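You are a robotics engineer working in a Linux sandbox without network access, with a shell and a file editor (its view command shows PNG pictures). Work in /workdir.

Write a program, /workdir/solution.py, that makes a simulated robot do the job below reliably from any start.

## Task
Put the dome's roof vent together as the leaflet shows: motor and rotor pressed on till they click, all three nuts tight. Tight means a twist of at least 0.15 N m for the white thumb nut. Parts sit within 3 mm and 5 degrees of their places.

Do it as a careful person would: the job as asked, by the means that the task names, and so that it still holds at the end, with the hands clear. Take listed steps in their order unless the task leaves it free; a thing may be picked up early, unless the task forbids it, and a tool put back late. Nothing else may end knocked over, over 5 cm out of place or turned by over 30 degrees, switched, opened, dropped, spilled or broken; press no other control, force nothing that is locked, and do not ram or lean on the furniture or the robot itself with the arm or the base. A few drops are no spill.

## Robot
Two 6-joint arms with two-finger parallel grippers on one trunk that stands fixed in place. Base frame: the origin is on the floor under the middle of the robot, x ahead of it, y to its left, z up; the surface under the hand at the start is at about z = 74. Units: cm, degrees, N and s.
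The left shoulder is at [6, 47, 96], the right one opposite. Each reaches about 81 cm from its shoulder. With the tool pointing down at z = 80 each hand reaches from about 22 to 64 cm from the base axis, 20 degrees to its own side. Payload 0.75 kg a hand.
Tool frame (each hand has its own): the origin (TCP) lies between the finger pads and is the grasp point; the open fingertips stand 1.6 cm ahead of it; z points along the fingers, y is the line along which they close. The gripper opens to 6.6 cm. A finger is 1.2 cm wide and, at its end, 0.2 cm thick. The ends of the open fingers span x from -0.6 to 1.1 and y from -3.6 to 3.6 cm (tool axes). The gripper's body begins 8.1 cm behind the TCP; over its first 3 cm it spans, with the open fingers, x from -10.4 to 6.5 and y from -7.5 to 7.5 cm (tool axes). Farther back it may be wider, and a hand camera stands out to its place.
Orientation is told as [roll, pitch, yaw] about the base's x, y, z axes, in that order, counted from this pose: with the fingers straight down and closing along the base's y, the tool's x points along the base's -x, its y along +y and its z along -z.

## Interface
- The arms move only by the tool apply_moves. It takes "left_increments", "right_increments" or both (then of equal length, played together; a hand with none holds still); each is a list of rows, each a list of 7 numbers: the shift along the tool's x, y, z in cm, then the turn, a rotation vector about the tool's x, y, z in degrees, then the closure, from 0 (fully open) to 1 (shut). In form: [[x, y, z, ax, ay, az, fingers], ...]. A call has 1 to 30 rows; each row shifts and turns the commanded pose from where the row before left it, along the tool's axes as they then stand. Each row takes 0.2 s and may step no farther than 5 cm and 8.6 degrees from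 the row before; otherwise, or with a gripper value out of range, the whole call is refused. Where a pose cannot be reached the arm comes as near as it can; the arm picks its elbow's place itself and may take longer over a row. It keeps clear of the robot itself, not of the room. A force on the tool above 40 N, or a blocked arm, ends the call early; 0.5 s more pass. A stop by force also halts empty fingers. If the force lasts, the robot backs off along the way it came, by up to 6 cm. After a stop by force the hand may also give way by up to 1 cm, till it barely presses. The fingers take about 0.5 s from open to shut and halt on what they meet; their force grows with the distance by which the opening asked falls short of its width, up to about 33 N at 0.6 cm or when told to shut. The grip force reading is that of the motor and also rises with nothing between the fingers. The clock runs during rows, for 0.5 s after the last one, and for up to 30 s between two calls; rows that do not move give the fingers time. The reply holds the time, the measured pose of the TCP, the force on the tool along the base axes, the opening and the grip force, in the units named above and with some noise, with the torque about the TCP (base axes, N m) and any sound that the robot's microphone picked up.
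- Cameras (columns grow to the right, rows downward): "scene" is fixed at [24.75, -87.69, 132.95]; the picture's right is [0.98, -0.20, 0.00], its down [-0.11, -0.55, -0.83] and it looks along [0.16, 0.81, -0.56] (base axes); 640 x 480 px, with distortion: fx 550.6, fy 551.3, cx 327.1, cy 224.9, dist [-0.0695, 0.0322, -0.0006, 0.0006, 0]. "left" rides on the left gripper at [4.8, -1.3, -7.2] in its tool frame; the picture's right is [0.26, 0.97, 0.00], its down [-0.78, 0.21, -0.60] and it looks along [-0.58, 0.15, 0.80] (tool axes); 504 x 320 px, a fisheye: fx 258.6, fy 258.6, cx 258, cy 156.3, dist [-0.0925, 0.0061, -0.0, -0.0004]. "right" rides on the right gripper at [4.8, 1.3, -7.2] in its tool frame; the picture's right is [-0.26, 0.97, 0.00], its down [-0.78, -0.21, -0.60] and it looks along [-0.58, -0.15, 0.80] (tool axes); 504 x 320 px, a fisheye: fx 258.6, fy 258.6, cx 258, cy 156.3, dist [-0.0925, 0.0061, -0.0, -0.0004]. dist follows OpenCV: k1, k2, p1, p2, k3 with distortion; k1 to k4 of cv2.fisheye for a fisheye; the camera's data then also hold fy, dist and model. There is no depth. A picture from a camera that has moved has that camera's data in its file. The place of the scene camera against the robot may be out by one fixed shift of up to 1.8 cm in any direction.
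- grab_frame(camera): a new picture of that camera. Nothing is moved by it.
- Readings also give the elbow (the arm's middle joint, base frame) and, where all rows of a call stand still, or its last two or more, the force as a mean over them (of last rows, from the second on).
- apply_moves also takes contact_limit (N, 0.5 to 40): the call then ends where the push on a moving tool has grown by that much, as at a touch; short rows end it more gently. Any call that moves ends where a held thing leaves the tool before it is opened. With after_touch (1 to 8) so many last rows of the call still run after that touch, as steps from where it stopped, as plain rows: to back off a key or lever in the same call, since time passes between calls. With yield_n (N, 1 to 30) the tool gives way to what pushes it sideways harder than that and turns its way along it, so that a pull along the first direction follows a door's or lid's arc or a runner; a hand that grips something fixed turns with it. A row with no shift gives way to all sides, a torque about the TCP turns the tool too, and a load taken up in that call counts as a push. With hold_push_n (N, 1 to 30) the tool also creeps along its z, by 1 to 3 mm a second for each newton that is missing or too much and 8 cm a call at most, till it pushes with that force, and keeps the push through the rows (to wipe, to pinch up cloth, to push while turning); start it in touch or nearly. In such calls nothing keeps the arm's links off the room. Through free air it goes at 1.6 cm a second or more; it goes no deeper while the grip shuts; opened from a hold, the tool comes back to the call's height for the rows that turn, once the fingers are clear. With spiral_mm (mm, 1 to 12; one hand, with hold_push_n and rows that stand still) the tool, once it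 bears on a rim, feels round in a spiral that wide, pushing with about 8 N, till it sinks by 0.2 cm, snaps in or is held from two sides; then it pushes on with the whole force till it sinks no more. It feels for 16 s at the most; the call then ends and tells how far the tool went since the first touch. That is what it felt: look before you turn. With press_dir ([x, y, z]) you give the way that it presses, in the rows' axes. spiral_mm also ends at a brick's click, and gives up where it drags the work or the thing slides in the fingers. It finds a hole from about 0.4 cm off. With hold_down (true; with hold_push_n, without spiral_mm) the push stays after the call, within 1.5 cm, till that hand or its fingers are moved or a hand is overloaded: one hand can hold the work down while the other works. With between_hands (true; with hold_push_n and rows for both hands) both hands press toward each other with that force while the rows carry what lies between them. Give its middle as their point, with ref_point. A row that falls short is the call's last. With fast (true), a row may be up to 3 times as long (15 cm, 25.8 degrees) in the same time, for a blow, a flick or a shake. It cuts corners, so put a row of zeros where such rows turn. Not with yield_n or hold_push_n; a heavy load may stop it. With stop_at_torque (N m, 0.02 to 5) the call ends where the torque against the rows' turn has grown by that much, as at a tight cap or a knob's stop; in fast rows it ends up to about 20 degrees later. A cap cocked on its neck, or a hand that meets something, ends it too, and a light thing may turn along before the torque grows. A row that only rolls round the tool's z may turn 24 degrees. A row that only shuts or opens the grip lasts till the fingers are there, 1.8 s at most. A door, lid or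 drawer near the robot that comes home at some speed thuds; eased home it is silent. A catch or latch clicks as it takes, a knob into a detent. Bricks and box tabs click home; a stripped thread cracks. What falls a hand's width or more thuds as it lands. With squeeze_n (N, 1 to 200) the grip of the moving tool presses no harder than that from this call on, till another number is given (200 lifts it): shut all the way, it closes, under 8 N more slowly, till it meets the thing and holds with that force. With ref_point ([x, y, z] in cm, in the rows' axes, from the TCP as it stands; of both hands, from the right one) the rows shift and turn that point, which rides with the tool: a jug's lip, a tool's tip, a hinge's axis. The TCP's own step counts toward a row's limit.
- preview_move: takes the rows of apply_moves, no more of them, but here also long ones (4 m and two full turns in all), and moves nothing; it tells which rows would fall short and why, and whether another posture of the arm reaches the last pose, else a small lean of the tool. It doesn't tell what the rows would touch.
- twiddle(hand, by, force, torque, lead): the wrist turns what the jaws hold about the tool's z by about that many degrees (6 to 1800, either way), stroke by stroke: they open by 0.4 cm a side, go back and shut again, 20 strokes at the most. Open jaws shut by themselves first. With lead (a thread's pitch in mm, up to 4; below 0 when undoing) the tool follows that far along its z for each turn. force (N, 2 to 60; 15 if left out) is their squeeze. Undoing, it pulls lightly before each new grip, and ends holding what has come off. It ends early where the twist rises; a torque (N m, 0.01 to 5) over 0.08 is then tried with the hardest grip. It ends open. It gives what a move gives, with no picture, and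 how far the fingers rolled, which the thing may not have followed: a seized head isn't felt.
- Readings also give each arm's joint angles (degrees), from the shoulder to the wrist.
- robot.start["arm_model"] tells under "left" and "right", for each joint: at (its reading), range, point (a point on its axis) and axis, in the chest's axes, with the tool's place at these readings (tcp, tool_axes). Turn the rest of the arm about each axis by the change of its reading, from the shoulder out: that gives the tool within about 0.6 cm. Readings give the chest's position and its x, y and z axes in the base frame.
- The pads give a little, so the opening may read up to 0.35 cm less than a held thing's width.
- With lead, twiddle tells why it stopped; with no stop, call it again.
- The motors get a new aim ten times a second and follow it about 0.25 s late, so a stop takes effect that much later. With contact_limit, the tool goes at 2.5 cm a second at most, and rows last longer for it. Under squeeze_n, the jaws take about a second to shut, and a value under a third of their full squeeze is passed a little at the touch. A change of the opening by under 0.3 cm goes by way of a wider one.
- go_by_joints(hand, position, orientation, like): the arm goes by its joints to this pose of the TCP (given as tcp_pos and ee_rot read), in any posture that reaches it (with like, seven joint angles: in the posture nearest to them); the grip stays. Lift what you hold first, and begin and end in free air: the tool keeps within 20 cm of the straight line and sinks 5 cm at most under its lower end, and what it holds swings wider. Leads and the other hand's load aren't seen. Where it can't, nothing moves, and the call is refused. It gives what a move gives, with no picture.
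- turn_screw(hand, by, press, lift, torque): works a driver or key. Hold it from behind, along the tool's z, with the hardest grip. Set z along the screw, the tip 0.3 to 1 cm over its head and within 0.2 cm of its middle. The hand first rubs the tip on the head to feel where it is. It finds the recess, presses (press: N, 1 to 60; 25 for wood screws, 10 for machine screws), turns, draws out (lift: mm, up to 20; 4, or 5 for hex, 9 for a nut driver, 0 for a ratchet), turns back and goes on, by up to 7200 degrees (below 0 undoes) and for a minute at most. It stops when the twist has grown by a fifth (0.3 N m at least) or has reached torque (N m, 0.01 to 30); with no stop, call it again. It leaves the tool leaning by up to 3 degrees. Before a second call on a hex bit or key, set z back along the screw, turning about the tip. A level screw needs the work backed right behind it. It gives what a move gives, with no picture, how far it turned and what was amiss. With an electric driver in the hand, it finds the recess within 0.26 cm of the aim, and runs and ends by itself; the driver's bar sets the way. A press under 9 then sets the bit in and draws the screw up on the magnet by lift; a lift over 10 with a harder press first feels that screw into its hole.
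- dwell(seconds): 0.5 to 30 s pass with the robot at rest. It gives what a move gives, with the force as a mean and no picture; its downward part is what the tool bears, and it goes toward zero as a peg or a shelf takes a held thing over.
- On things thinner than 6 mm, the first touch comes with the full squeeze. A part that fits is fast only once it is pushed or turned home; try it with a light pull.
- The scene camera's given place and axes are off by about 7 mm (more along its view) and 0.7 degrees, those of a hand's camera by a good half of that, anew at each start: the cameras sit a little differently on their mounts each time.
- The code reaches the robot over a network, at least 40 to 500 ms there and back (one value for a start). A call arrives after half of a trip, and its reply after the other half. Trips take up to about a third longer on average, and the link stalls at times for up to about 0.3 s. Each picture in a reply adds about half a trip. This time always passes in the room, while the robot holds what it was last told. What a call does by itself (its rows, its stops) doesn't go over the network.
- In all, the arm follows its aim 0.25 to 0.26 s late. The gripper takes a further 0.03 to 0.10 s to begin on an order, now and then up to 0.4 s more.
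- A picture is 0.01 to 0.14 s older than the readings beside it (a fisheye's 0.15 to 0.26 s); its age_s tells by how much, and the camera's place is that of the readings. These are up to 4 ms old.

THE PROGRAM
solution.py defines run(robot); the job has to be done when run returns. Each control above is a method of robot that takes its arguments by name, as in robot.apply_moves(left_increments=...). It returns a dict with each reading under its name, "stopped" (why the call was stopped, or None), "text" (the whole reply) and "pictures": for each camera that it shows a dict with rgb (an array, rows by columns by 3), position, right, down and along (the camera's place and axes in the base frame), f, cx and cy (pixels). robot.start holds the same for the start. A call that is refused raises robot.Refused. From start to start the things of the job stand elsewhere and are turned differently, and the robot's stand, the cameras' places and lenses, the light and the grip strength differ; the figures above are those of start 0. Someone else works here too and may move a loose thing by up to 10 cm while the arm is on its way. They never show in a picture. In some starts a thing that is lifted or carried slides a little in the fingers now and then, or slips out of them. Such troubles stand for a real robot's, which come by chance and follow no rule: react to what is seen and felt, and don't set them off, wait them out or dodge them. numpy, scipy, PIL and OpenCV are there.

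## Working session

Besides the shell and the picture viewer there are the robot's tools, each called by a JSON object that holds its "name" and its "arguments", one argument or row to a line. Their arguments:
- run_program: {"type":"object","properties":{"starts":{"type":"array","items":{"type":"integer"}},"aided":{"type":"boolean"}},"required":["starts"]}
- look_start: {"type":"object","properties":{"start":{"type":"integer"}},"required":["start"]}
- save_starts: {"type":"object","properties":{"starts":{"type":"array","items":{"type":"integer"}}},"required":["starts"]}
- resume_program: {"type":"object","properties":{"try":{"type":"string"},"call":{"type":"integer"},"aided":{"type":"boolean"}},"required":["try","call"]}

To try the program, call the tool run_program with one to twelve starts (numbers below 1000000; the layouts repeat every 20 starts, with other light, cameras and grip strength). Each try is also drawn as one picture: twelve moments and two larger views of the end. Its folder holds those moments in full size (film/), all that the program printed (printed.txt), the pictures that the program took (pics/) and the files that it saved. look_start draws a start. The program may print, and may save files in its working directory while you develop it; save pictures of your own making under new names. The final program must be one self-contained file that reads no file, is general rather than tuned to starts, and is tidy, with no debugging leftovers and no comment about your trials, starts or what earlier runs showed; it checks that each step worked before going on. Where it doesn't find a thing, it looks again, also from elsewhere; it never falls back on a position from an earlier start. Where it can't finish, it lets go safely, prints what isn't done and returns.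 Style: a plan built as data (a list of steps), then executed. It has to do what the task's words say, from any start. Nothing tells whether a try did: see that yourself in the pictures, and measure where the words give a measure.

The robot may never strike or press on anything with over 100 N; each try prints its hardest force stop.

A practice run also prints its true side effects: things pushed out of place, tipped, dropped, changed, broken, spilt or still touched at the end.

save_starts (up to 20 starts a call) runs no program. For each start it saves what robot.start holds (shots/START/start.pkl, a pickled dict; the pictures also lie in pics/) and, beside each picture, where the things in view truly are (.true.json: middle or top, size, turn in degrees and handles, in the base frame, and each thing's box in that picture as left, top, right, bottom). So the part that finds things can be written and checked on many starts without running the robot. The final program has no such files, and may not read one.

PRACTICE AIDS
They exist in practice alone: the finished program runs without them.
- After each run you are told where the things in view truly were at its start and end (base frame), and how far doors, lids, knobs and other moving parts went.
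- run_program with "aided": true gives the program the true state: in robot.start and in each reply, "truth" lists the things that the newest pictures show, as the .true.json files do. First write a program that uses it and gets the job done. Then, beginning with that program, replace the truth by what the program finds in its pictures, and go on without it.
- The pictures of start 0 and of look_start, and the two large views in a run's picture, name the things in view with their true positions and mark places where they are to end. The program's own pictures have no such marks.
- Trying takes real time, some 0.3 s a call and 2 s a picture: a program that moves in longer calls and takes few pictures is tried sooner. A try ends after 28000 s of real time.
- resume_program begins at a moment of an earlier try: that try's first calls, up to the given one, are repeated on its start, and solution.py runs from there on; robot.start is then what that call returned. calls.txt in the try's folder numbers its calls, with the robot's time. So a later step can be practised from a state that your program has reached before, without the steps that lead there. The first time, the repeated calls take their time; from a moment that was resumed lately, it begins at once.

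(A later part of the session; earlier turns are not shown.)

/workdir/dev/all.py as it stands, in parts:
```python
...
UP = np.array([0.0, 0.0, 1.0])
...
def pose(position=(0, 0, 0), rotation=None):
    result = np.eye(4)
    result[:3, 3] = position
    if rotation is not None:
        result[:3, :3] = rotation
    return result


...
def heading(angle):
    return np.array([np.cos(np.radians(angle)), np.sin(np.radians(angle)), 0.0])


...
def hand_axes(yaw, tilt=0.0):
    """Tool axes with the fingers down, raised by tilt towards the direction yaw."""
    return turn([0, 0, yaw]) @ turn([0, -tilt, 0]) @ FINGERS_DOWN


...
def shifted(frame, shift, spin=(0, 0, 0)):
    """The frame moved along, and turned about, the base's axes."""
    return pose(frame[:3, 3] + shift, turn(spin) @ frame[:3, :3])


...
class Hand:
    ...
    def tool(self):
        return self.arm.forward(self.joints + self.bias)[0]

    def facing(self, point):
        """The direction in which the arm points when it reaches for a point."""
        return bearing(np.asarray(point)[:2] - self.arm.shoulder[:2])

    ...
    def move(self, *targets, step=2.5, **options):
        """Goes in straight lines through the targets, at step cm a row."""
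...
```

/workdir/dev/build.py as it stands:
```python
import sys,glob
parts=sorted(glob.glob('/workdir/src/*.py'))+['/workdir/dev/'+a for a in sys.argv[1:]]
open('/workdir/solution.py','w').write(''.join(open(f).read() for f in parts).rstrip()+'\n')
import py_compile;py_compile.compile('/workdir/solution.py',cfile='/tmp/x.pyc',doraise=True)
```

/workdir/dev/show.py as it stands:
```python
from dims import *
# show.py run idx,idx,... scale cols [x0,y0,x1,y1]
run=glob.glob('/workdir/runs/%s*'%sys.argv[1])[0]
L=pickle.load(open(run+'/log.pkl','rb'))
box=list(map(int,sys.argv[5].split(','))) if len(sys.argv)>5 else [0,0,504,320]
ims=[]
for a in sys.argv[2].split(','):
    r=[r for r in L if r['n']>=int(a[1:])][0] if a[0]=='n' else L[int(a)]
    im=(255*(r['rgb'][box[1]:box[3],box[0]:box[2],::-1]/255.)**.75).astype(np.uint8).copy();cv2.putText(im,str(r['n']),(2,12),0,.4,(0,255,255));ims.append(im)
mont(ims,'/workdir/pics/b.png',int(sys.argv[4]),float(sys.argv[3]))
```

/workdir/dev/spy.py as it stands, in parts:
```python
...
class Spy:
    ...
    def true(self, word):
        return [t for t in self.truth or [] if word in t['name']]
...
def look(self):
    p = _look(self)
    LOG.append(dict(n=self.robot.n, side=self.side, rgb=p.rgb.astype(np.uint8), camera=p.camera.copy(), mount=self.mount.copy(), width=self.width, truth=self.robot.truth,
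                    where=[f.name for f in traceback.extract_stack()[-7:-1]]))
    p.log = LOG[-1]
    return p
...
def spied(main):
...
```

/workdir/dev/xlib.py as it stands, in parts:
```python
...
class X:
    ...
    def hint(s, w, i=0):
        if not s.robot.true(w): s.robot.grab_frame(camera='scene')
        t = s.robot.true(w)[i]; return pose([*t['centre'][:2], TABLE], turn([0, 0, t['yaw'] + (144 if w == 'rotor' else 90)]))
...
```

View /workdir/runs/010_start1/film.png

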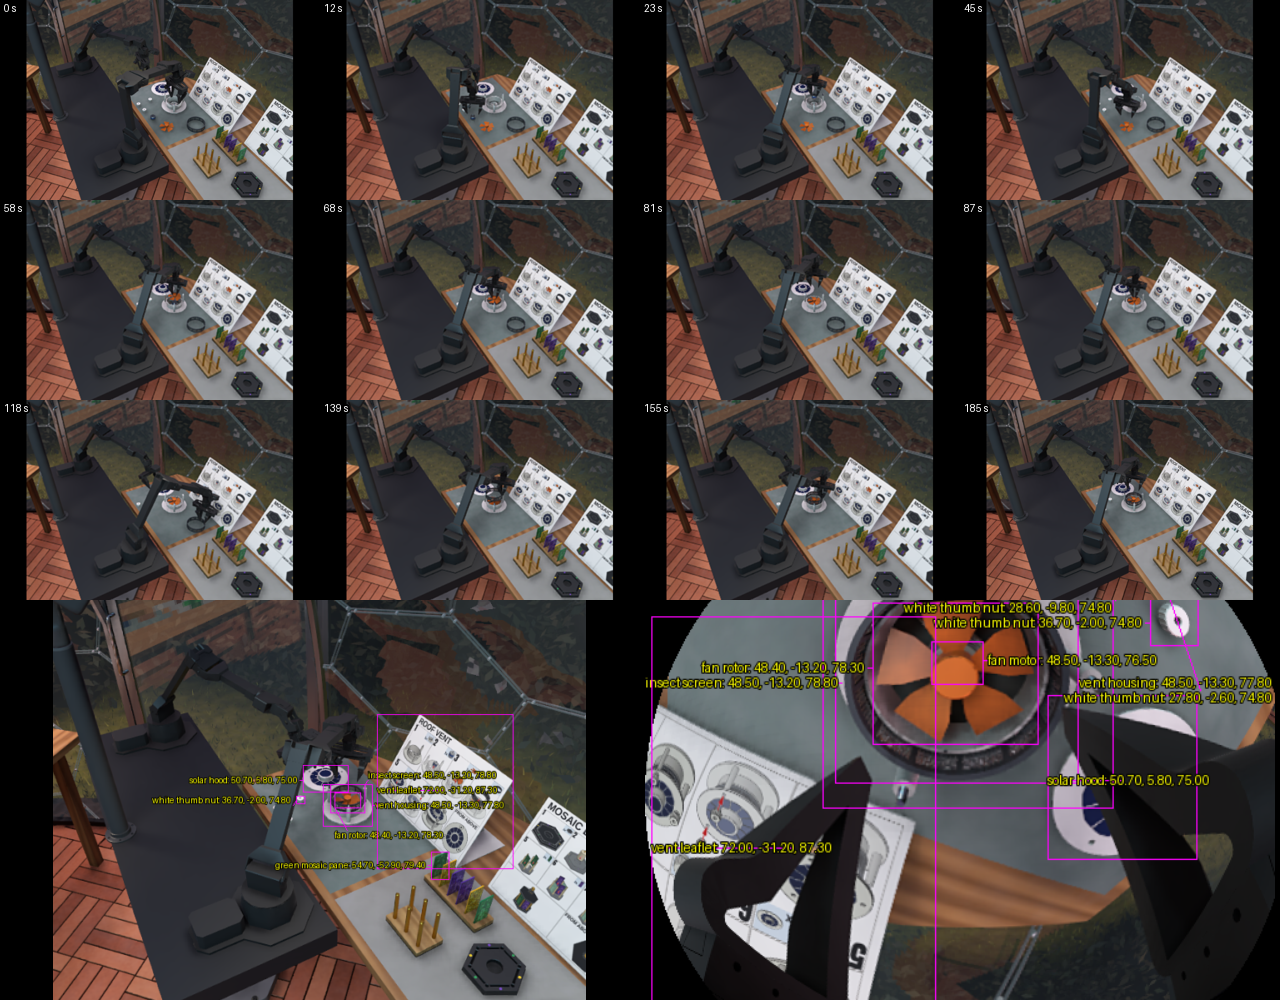

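```bash
cd /workdir && sed -n 5,14p runs/010_start1/moves.txt | cut -c1-250; tail -12 runs/010_start1/moves.txt | cut -c1-250; cd dev; python3 show.py 010_start1 n95,n107,n127,n130,n153,n154,n165,n169,n170 1.2 3
```

```text
90 87.7 apply_m r {'right_increments': 1} [48.73, -13.9, 81.86] [1.0, -0.1, 37.2] F [5.0, 4.8, -1.0] T [0.15, -0.12, 0.02] w 1.04 0.0 
91 88.6 apply_m r {'right_increments': 1} [48.57, -14.0, 81.87] [1.0, 0.4, 37.4] F [1.1, 0.2, -1.3] T [0.11, -0.1, -0.02] w 1.04 0.1 
92 89.5 apply_m r {'right_increments': 1} [48.63, -13.97, 81.86] [1.0, 0.2, 37.4] F [3.6, 2.8, -1.7] T [-0.07, 0.18, -0.01] w 1.04 0.0 
94 91.0 apply_m r {'right_increments': 3} [48.53, -13.99, 81.04] [1.1, 0.4, 37.5] F [-1.4, -2.3, 2.0] T [-0.14, 0.19, -0.02] w 1.04 0.1 
96 108.8 apply_m r {'right_increments': 5, 'hold_push_n': 8, 'spiral_mm': 1} [48.61, -13.97, 80.81] [1.2, -0.6, 37.2] F [-4.2, -2.7, 11.9] T [-0.12, 0.14, 0.05] w 1.04 0.0 {'the right tool went since the first touch': [0.0, -0.01, 0.0], 'heard': 'sna
98 109.8 apply_m r {'right_increments': 1} [48.38, -14.16, 81.83] [1.1, 1.4, 37.8] F [-3.3, -2.6, -2.6] T [0.16, -0.1, -0.02] w 1.04 0.1 
100 111.3 apply_m r {'right_increments': 2, 'squeeze_n': 200} [48.41, -14.17, 81.94] [0.8, 1.4, 37.8] F [3.4, 2.1, -1.7] T [-0.02, 0.05, -0.02] w 4.03 0.0 
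101 112.4 apply_m r {'right_increments': 2} [48.45, -14.26, 83.3] [1.2, 1.7, 37.5] F [-1.3, -0.2, -4.0] T [0.1, -0.16, 0.0] w 4.03 0.0 
103 113.9 apply_m r {'right_increments': 3} [48.46, -14.32, 87.82] [1.1, 1.3, 37.5] F [-0.2, -0.3, -4.0] T [0.15, -0.12, 0.0] w 4.03 0.0 
106 117.9 apply_m r {'right_increments': 14} [51.1, -41.82, 82.33] [1.0, 1.1, 12.1] F [1.8, 0.4, 3.0] T [0.03, 0.21, -0.05] w 3.04 0.2 
149 153.6 apply_m r {'right_increments': 1} [52.29, -17.73, 81.62] [0.6, 0.7, 37.1] F [-1.6, -0.5, -0.7] T [-0.04, 0.12, -0.01] w 0.32 33.1 
150 154.5 apply_m r {'right_increments': 1} [52.3, -17.67, 82.07] [0.6, 0.4, 37.4] F [7.6, 4.3, -4.1] T [0.07, -0.23, -0.02] w 0.32 33.0 
151 155.4 apply_m r {'right_increments': 1} [52.29, -17.64, 82.06] [0.8, 0.8, 37.3] F [-10.8, -6.3, 0.5] T [0.04, -0.22, 0.0] w 0.32 32.4 
152 156.3 apply_m r {'right_increments': 1} [52.31, -17.62, 81.95] [0.8, 0.8, 37.3] F [8.0, 5.4, -3.0] T [0.04, 0.0, -0.01] w 0.32 33.0 
155 158.1 apply_m r {'right_increments': 3} [52.33, -17.84, 81.14] [0.8, 0.9, 37.5] F [1.4, 1.6, 2.7] T [-0.07, 0.18, -0.01] w 0.32 32.9 
157 159.4 apply_m r {'right_increments': 2} [52.33, -17.76, 81.02] [0.2, 1.3, 37.8] F [-11.2, -7.2, 0.9] T [0.19, -0.14, 0.06] w 0.32 32.7 
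159 160.8 apply_m r {'right_increments': 2} [52.44, -17.69, 80.99] [-0.4, 1.6, 37.7] F [-12.6, -9.2, 2.2] T [0.26, -0.13, 0.12] w 0.32 32.9 
161 178.7 apply_m r {'right_increments': 5, 'hold_push_n': 6, 'spiral_mm': 3} [52.31, -17.08, 80.67] [-1.1, 1.2, 37.0] F [5.0, 1.7, 12.7] T [-0.19, 0.56, 0.1] w 0.35 33.1 {'the right tool went since the first touch': [-0.26, 0.58, -0.2]}
164 180.5 apply_m r {'right_increments': 2, 'squeeze_n': 200} [52.17, -17.07, 80.21] [-0.8, 1.3, 36.5] F [3.4, 0.7, 2.3] T [-0.14, 0.12, 0.02] w 1.54 0.0 
165 181.8 apply_m r {'right_increments': 3} [52.01, -16.97, 84.46] [-0.4, 0.5, 36.7] F [-0.7, -1.0, -4.3] T [0.14, -0.19, 0.0] w 1.54 0.0 
167 183.3 apply_m r {'right_increments': 2, 'squeeze_n': 200} [52.02, -16.92, 84.7] [-0.4, 0.5, 36.7] F [-0.2, -0.3, -3.4] T [0.1, -0.16, 0.02] w 6.61 0.2 
168 184.6 apply_m r {'right_increments': 3} [48.79, -12.79, 87.39] [1.3, -0.2, 37.4] F [-0.1, 0.7, -4.0] T [0.12, -0.17, 0.01] w 6.61 0.1 
```

View /workdir/pics/b.png

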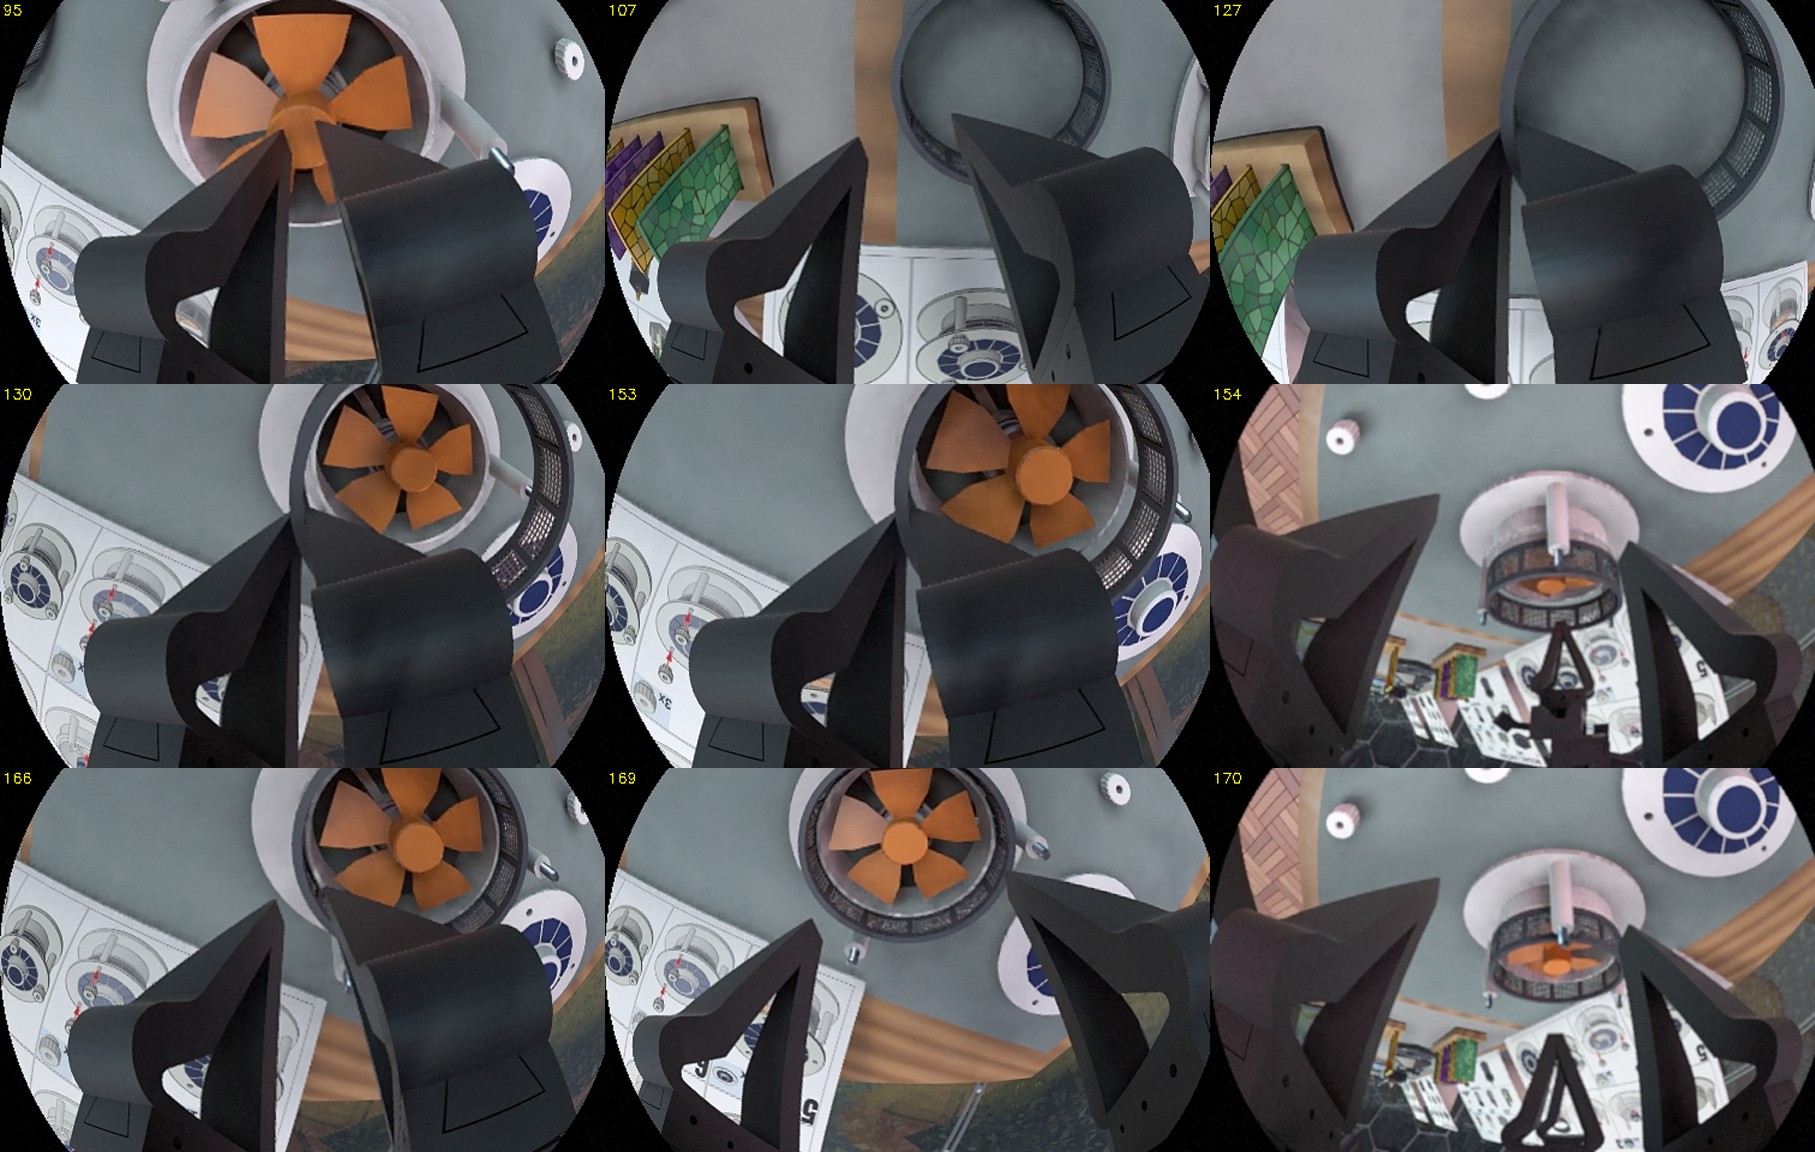

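```bash
cd /workdir && python3 -c "
import json
for t in json.load(open('shots/0/pics/000_scene.true.json'))['things'][:9]: print(t)
import pickle,glob
for f in sorted(glob.glob('runs/*/log.pkl')):
    L=pickle.load(open(f,'rb')); print(f,len(L), list(L[0].keys()) if len(L) else '')
" | cut -c1-300; ls runs/00[2-5]*; cat dev/t4.py | head -60
```

```text
{'name': 'vent housing', 'centre': [48.2, -14.2, 77.8], 'size': [16.4, 16.4, 7.5], 'yaw': -90.0, 'tilt': 0, 'foot_top_z': [74.0, 81.5], 'box': [326, 200, 420, 282]}
{'name': 'insect screen', 'centre': [51.8, -35.2, 75.4], 'size': [11.2, 11.2, 2.8], 'yaw': -86.0, 'tilt': 0, 'foot_top_z': [74.0, 76.8], 'box': [396, 295, 476, 364]}
{'name': 'solar hood', 'centre': [50.7, 5.8, 75.0], 'size': [16.4, 16.2, 2.0], 'yaw': -90.0, 'tilt': 0, 'foot_top_z': [74.0, 76.0], 'box': [319, 174, 399, 216]}
{'name': 'fan motor', 'centre': [29.8, -17.8, 75.7], 'size': [3.2, 3.2, 3.5], 'yaw': -105.0, 'tilt': 0, 'foot_top_z': [74.0, 77.5], 'box': [260, 260, 280, 284]}
{'name': 'fan rotor', 'centre': [36.7, -31.1, 75.0], 'size': [8.3, 8.8, 2.0], 'yaw': -90.0, 'tilt': 0, 'foot_top_z': [74.0, 76.0], 'box': [298, 305, 356, 351]}
{'name': 'white thumb nut', 'centre': [29.5, 3.2, 74.8], 'size': [2.5, 2.5, 1.7], 'yaw': -123.0, 'tilt': 0, 'foot_top_z': [74.0, 75.7], 'box': [250, 200, 264, 213]}
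{'name': 'white thumb nut', 'centre': [28.7, -9.0, 74.8], 'size': [2.5, 2.5, 1.7], 'yaw': -67.0, 'tilt': 0, 'foot_top_z': [74.0, 75.7], 'box': [251, 236, 266, 251]}
{'name': 'white thumb nut', 'centre': [34.9, -5.3, 74.8], 'size': [2.5, 2.5, 1.7], 'yaw': -82.0, 'tilt': 0, 'foot_top_z': [74.0, 75.7], 'box': [283, 221, 298, 235]}
{'name': 'brass post', 'centre': [35.7, -59.2, 79.8], 'size': [1.1, 1.1, 10.3], 'yaw': -90.0, 'tilt': 0, 'foot_top_z': [74.7, 85.0], 'box': [366, 448, 381, 487]}
runs/003_start0/log.pkl 18 ['stopped', 'text', 'taken', 'truth', 'pictures', 'tag']
runs/004_start0/log.pkl 44 ['stopped', 'text', 'taken', 'truth', 'pictures', 'tag', 'read']
runs/005_start0/log.pkl 86 ['stopped', 'text', 'taken', 'truth', 'pictures', 'tag', 'read', 'cmd']
runs/006_start0/log.pkl 32 ['n', 'side', 'rgb', 'camera', 'mount', 'width', 'truth', 'where']
runs/007_start0/log.pkl 0 
runs/008_start0/log.pkl 0 
runs/008_start1/log.pkl 0 
runs/009_start0/log.pkl 31 ['n', 'side', 'rgb', 'camera', 'mount', 'width', 'truth', 'where']
runs/009_start1/log.pkl 31 ['n', 'side', 'rgb', 'camera', 'mount', 'width', 'truth', 'where']
runs/010_start1/log.pkl 27 ['n', 'side', 'rgb', 'camera', 'mount', 'width', 'truth', 'where']
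runs/002_start1:
pics

runs/003_start0:
calls.txt
film
film.png
log.pkl
pics
printed.txt
solution.py

runs/004_start0:
calls.txt
film
film.png
log.pkl
pics
printed.txt
solution.py

runs/005_start0:
calls.txt
film
film.png
log.pkl
pics
printed.txt
solution.py
start.pkl
from dims import *
src=open('t3.py').read()
exec(src[:src.index("out=[]")]);out=[]
exec(src[src.index("def rotor"):src.index("d=dict(hr=1.1")])
s2=open('t2.py').read();exec(s2[s2.index('def make'):s2.index('d=dict')])
HS=make(dict(fz=.3,ri=4.775,ro=5.03,rz=3.8,co=2.01,ci=1.62,cz=1.25,lo=5.6,lz=3.0,pr=6.8,pw=.675,pz=5.82,sr=.25,sw=.3,sz=.28,more=1))
H=pose([48.2,-14.2,74])
def anchor(pics):
    o=[]
    for P in pics:
        u=P.usable.copy();darkmask(P)
        S=Sight(P,HS);h=H@pose(rotation=turn([-1.7,-.5,0]));sc,p=sweep(S,h,30);f=Fit([S],p,[1,1,1,2,2,2]);P.usable=u
        print('anchor',round(f.score,2),f.count,f.place[:3,3]-H[:3,3],turn_of(f.place),f.error)
        if f.score>.55 and f.count>100: P.camera=H@inverse(f.place)@P.camera;o.append(P)
    return o
def run(pics,mk,d,Hs,seed,yaw=.1):
    places=[]
    for P,h in zip(pics,Hs):
        S=Sight(P,seed or mk(d));places.append(Fit([S],sweep(S,h,6)[1],[.3,.3,.05,.3,.3,yaw],expected=h).place)
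    d=bundle(mk,d,list(d),pics,places,[.3,.3,.05,.3,.3,yaw],(4,3,3,3,2,2,2,2),exp=Hs[:len(pics)],sig=.5)
    for p,h in zip(places,Hs): print(p[:3,3]-h[:3,3])
    return places
pics=anchor(get('motor',False))
def motor(d):
    r=d['r']
    return Shape().ring(r,d['top'],0,side=-1).ring(d['rn'],d['top'],0,side=1).ring(r,d['b1'],0,side=1).ring(r,d['b0'],0,side=1).ring(r,d['z0'],0,side=1).wall(r,.3,2).wall(d['sr'],2.6,3.3,count=3).solid(0,r,0,d['top'])
d=dict(r=1.5,top=2.3,rn=1.5,b1=1.7,b0=.9,sr=.15,z0=0)
pl=run(pics,motor,d,[pose([29.8,-17.8,74])]*9,None)
out+=[draw(Sight(pics[i],motor(d)),pl[i],5,(80,80),gamma=.6) for i in (2,3)]
pics=anchor(get('nut')[:4])
def nut(d): return Shape().ring(d['r'],d['top'],1).ring(d['h'],d['top'],-1,count=16).ring(d['r'],d['z0'],0,side=1).solid(0,d['r'],d['z0'],d['top'])
d=dict(h=.3,z0=.8,r=1.22,top=1.7)
pl=run(pics,nut,d,[pose([28.7,-9,74])]*9,None)
out+=[draw(Sight(pics[i],nut(d)),pl[i],8,(50,50)) for i in (-1,)]
pics=anchor(get('rotor'))
d=dict(hr=1.1,r=3.96,w=1.63,za=.4,zb=1.07,w0=1.14,zc=.35,zd=1.)
pl=run(pics,rotor,d,[pose([36.7,-31.1,74],turn([0,0,54]))]*9,None,3)
out+=[draw(Sight(pics[i],rotor(d)),pl[i],2.7,(146,146)) for i in (-1,)]
allp=get('screen',False);pics=anchor(allp)
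def screen(d): return Shape().ring(d['r'],d['h'],-1,side=-1,count=96).ring(d['ri'],d['h'],1,side=1,count=96).ring(d['r'],0,-1,side=1,count=96).ring(d['ri'],0,1,side=-1,count=96).solid(5.2,5.3,0,2.8)
d=dict(r=5.4,ri=5.1,h=2.5)
pl=run(pics,screen,d,[pose([48.7,-43.5,74]) if allp.index(P) in (1,2) else pose([51.8,-35.2,74]) for P in pics],None)
out+=[draw(Sight(pics[i],screen(d)),pl[i],2,(200,200),gamma=.6) for i in (-2,-1)]
mont(out,'/workdir/pics/b.png',3,1)
```

```bash
cd /workdir && cat > dev/x6.py <<'EOF'
def main(robot):
    s = X(robot); R, L = s.R, s.L
    pts = {w: s.hint(w)[:3, 3] for w in ('housing', 'hood', 'motor', 'rotor', 'screen')}
    for i in range(len(robot.true('nut'))): pts['nut%d' % i] = s.hint('nut', i)[:3, 3]
    def view(h, w, up, back, tilt=0, side=0, dyaw=0):
        if w not in pts: return
        y = h.facing(pts[w]); T = pose(pts[w] + up * UP - back * heading(y) + side * heading(y + 90), hand_axes(y + dyaw, tilt))
        h.move(shifted(h.tool, max(0, 86 - h.tool[2, 3]) * UP), shifted(T, max(0, 86 - T[2, 3]) * UP), T); h.look()
    L.move(pose([30, 22, 92], hand_axes(-50)))
    for a in [('housing', 14, 2), ('housing', 18, 12), ('housing', 12, 10), ('housing', 8, 14, 10), ('housing', 7, 13, 25, -4, 20), ('housing', 11, 6, 0, 5, -20), ('housing', 11, -1, 0, 0),
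              ('motor', 8, 3), ('motor', 6, 4, 15), ('rotor', 8, 2), ('rotor', 5, 4, 10, 0, 10), ('screen', 12, 10, 0, 0, 30), ('screen', 7, 10, 10, 0, 25), ('nut0', 5, 3), ('nut1', 5, 2), ('nut2', 4.5, 4, 15), ('hood', 14, 14, 20, 3)]:
        view(R, *a)
    R.move(shifted(R.tool, 5 * UP), pose([32, -35, 92], hand_axes(20)))
    for a in [('hood', 14, 6, 5), ('hood', 10, 10, 5), ('hood', 6, 12, 15), ('hood', 9, 3, 15), ('housing', 13, 15, 20), ('housing', 8, 16, 25, -5), ('nut0', 5, 3), ('nut2', 5, 4, 10), ('nut2', 12, 4, 0)]:
        view(L, *a)
run = spied(main)
EOF
python3 dev/build.py spy.py xlib.py x6.py
```

```text
(no output)
```

{"name": "run_program", "arguments": {
  "starts": [1,2],
  "aided": true
}}

```text
start 1: the program ran to its end; ended at 77 s after 54 calls; force stops 0; side effects: none; picture: runs/011_start1/film.png
truly, at the start (base frame, cm): vent housing middle [48.2, -14.2, 77.8], turned -90.0 degrees; insect screen middle [49.8, -37.2, 75.4], turned -58.0 degrees; solar hood middle [50.7, 5.8, 75.0], turned -90.0 degrees; fan motor middle [30.2, -18.9, 75.7], turned -105.0 degrees; fan rotor middle [34.1, -29.2, 75.0], turned -83.0 degrees; white thumb nut middle [27.8, -2.6, 74.8], turned -61.0 degrees; white thumb nut middle [28.6, -9.8, 74.8], turned -63.0 degrees; white thumb nut middle [36.7, -2.0, 74.8], turned -111.0 degrees; brass post middle [35.7, -59.2, 79.8], turned -90.0 degrees; brass post middle [40.7, -59.2, 79.8], turned -90.0 degrees; green mosaic pane middle [54.7, -52.9, 79.4], turned 0.0 degrees; yellow mosaic pane middle [54.7, -56.5, 79.4], turned 0.0 degrees; brass post middle [35.7, -64.2, 79.8], turned -90.0 degrees; brass post middle [40.7, -64.2, 79.8], turned -90.0 degrees; purple mosaic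 pane middle [54.7, -60.1, 79.4], turned 0.0 degrees; post holder middle [38.2, -64.2, 74.9], turned -90.0 degrees
truly, at the end (base frame, cm): vent housing middle [48.2, -14.2, 77.8], turned -90.0 degrees; insect screen middle [42.4, -39.1, 75.4], turned -57.0 degrees; solar hood middle [50.7, 5.8, 75.0], turned -90.0 degrees; fan motor middle [30.2, -18.9, 75.7], turned -105.0 degrees; fan rotor middle [34.1, -29.2, 75.0], turned -83.0 degrees; white thumb nut middle [27.8, -2.6, 74.8], turned -61.0 degrees; white thumb nut middle [28.6, -9.8, 74.8], turned -63.0 degrees; white thumb nut middle [36.7, -2.0, 74.8], turned -111.0 degrees; brass post middle [35.7, -59.2, 79.8], turned -90.0 degrees; brass post middle [40.7, -59.2, 79.8], turned -90.0 degrees; green mosaic pane middle [54.7, -52.9, 79.4], turned 0.0 degrees; brass post middle [35.7, -64.2, 79.8], turned -90.0 degrees; brass post middle [40.7, -64.2, 79.8], turned -90.0 degrees; yellow mosaic pane middle [54.7, -56.5, 79.4], turned 0.0 degrees; post holder middle [38.2, -64.2, 74.9], turned -90.0 degrees; purple mosaic pane middle [54.7, -60.1, 79.4], turned 0.0 degrees
True [ 4.79  1.41 -7.31]
True [ 4.97 -1.76 -7.4 ]

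start 2: the program ran to its end; ended at 76 s after 54 calls; force stops 0; side effects: none; picture: runs/011_start2/film.png
truly, at the start (base frame, cm): vent housing middle [47.8, -12.7, 77.8], turned -93.0 degrees; insect screen middle [52.7, -32.2, 75.4], turned -90.0 degrees; solar hood middle [50.7, 5.8, 75.0], turned -90.0 degrees; fan motor middle [28.5, -20.3, 75.7], turned -94.0 degrees; fan rotor middle [39.4, -36.2, 75.0], turned -76.0 degrees; white thumb nut middle [35.6, 9.3, 74.8], turned -68.0 degrees; white thumb nut middle [30.3, 2.8, 74.8], turned -95.0 degrees; white thumb nut middle [31.7, -6.0, 74.8], turned -105.0 degrees; brass post middle [35.7, -59.2, 79.8], turned -90.0 degrees; brass post middle [40.7, -59.2, 79.8], turned -90.0 degrees; green mosaic pane middle [54.7, -52.9, 79.4], turned 0.0 degrees; vent leaflet middle [72.0, -31.2, 87.3], turned -90.0 degrees; yellow mosaic pane middle [54.7, -56.5, 79.4], turned 0.0 degrees
truly, at the end (base frame, cm): vent housing middle [47.8, -12.7, 77.8], turned -93.0 degrees; insect screen middle [52.7, -32.2, 75.4], turned -90.0 degrees; solar hood middle [50.7, 5.8, 75.0], turned -90.0 degrees; fan motor middle [28.5, -20.3, 75.7], turned -94.0 degrees; fan rotor middle [39.4, -36.2, 75.0], turned -76.0 degrees; white thumb nut middle [35.6, 9.3, 74.8], turned -68.0 degrees; white thumb nut middle [30.3, 2.8, 74.8], turned -95.0 degrees; white thumb nut middle [31.7, -6.0, 74.8], turned -105.0 degrees; brass post middle [35.7, -59.2, 79.8], turned -90.0 degrees; brass post middle [40.7, -59.2, 79.8], turned -90.0 degrees; green mosaic pane middle [54.7, -52.9, 79.4], turned 0.0 degrees; brass post middle [35.7, -64.2, 79.8], turned -90.0 degrees; brass post middle [40.7,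 -64.2, 79.8], turned -90.0 degrees; yellow mosaic pane middle [54.7, -56.5, 79.4], turned 0.0 degrees; post holder middle [38.2, -64.2, 74.9], turned -90.0 degrees; purple mosaic pane middle [54.7, -60.1, 79.4], turned 0.0 degrees
True [ 4.73  1.34 -6.89]
True [ 5.67 -1.18 -7.8 ]
```

```bash
cd /workdir/dev && python3 show.py 011_start2 1,3,4,5,6,8,10,12,15,16,17,19 1.2 3
```

```text
(no output)
```

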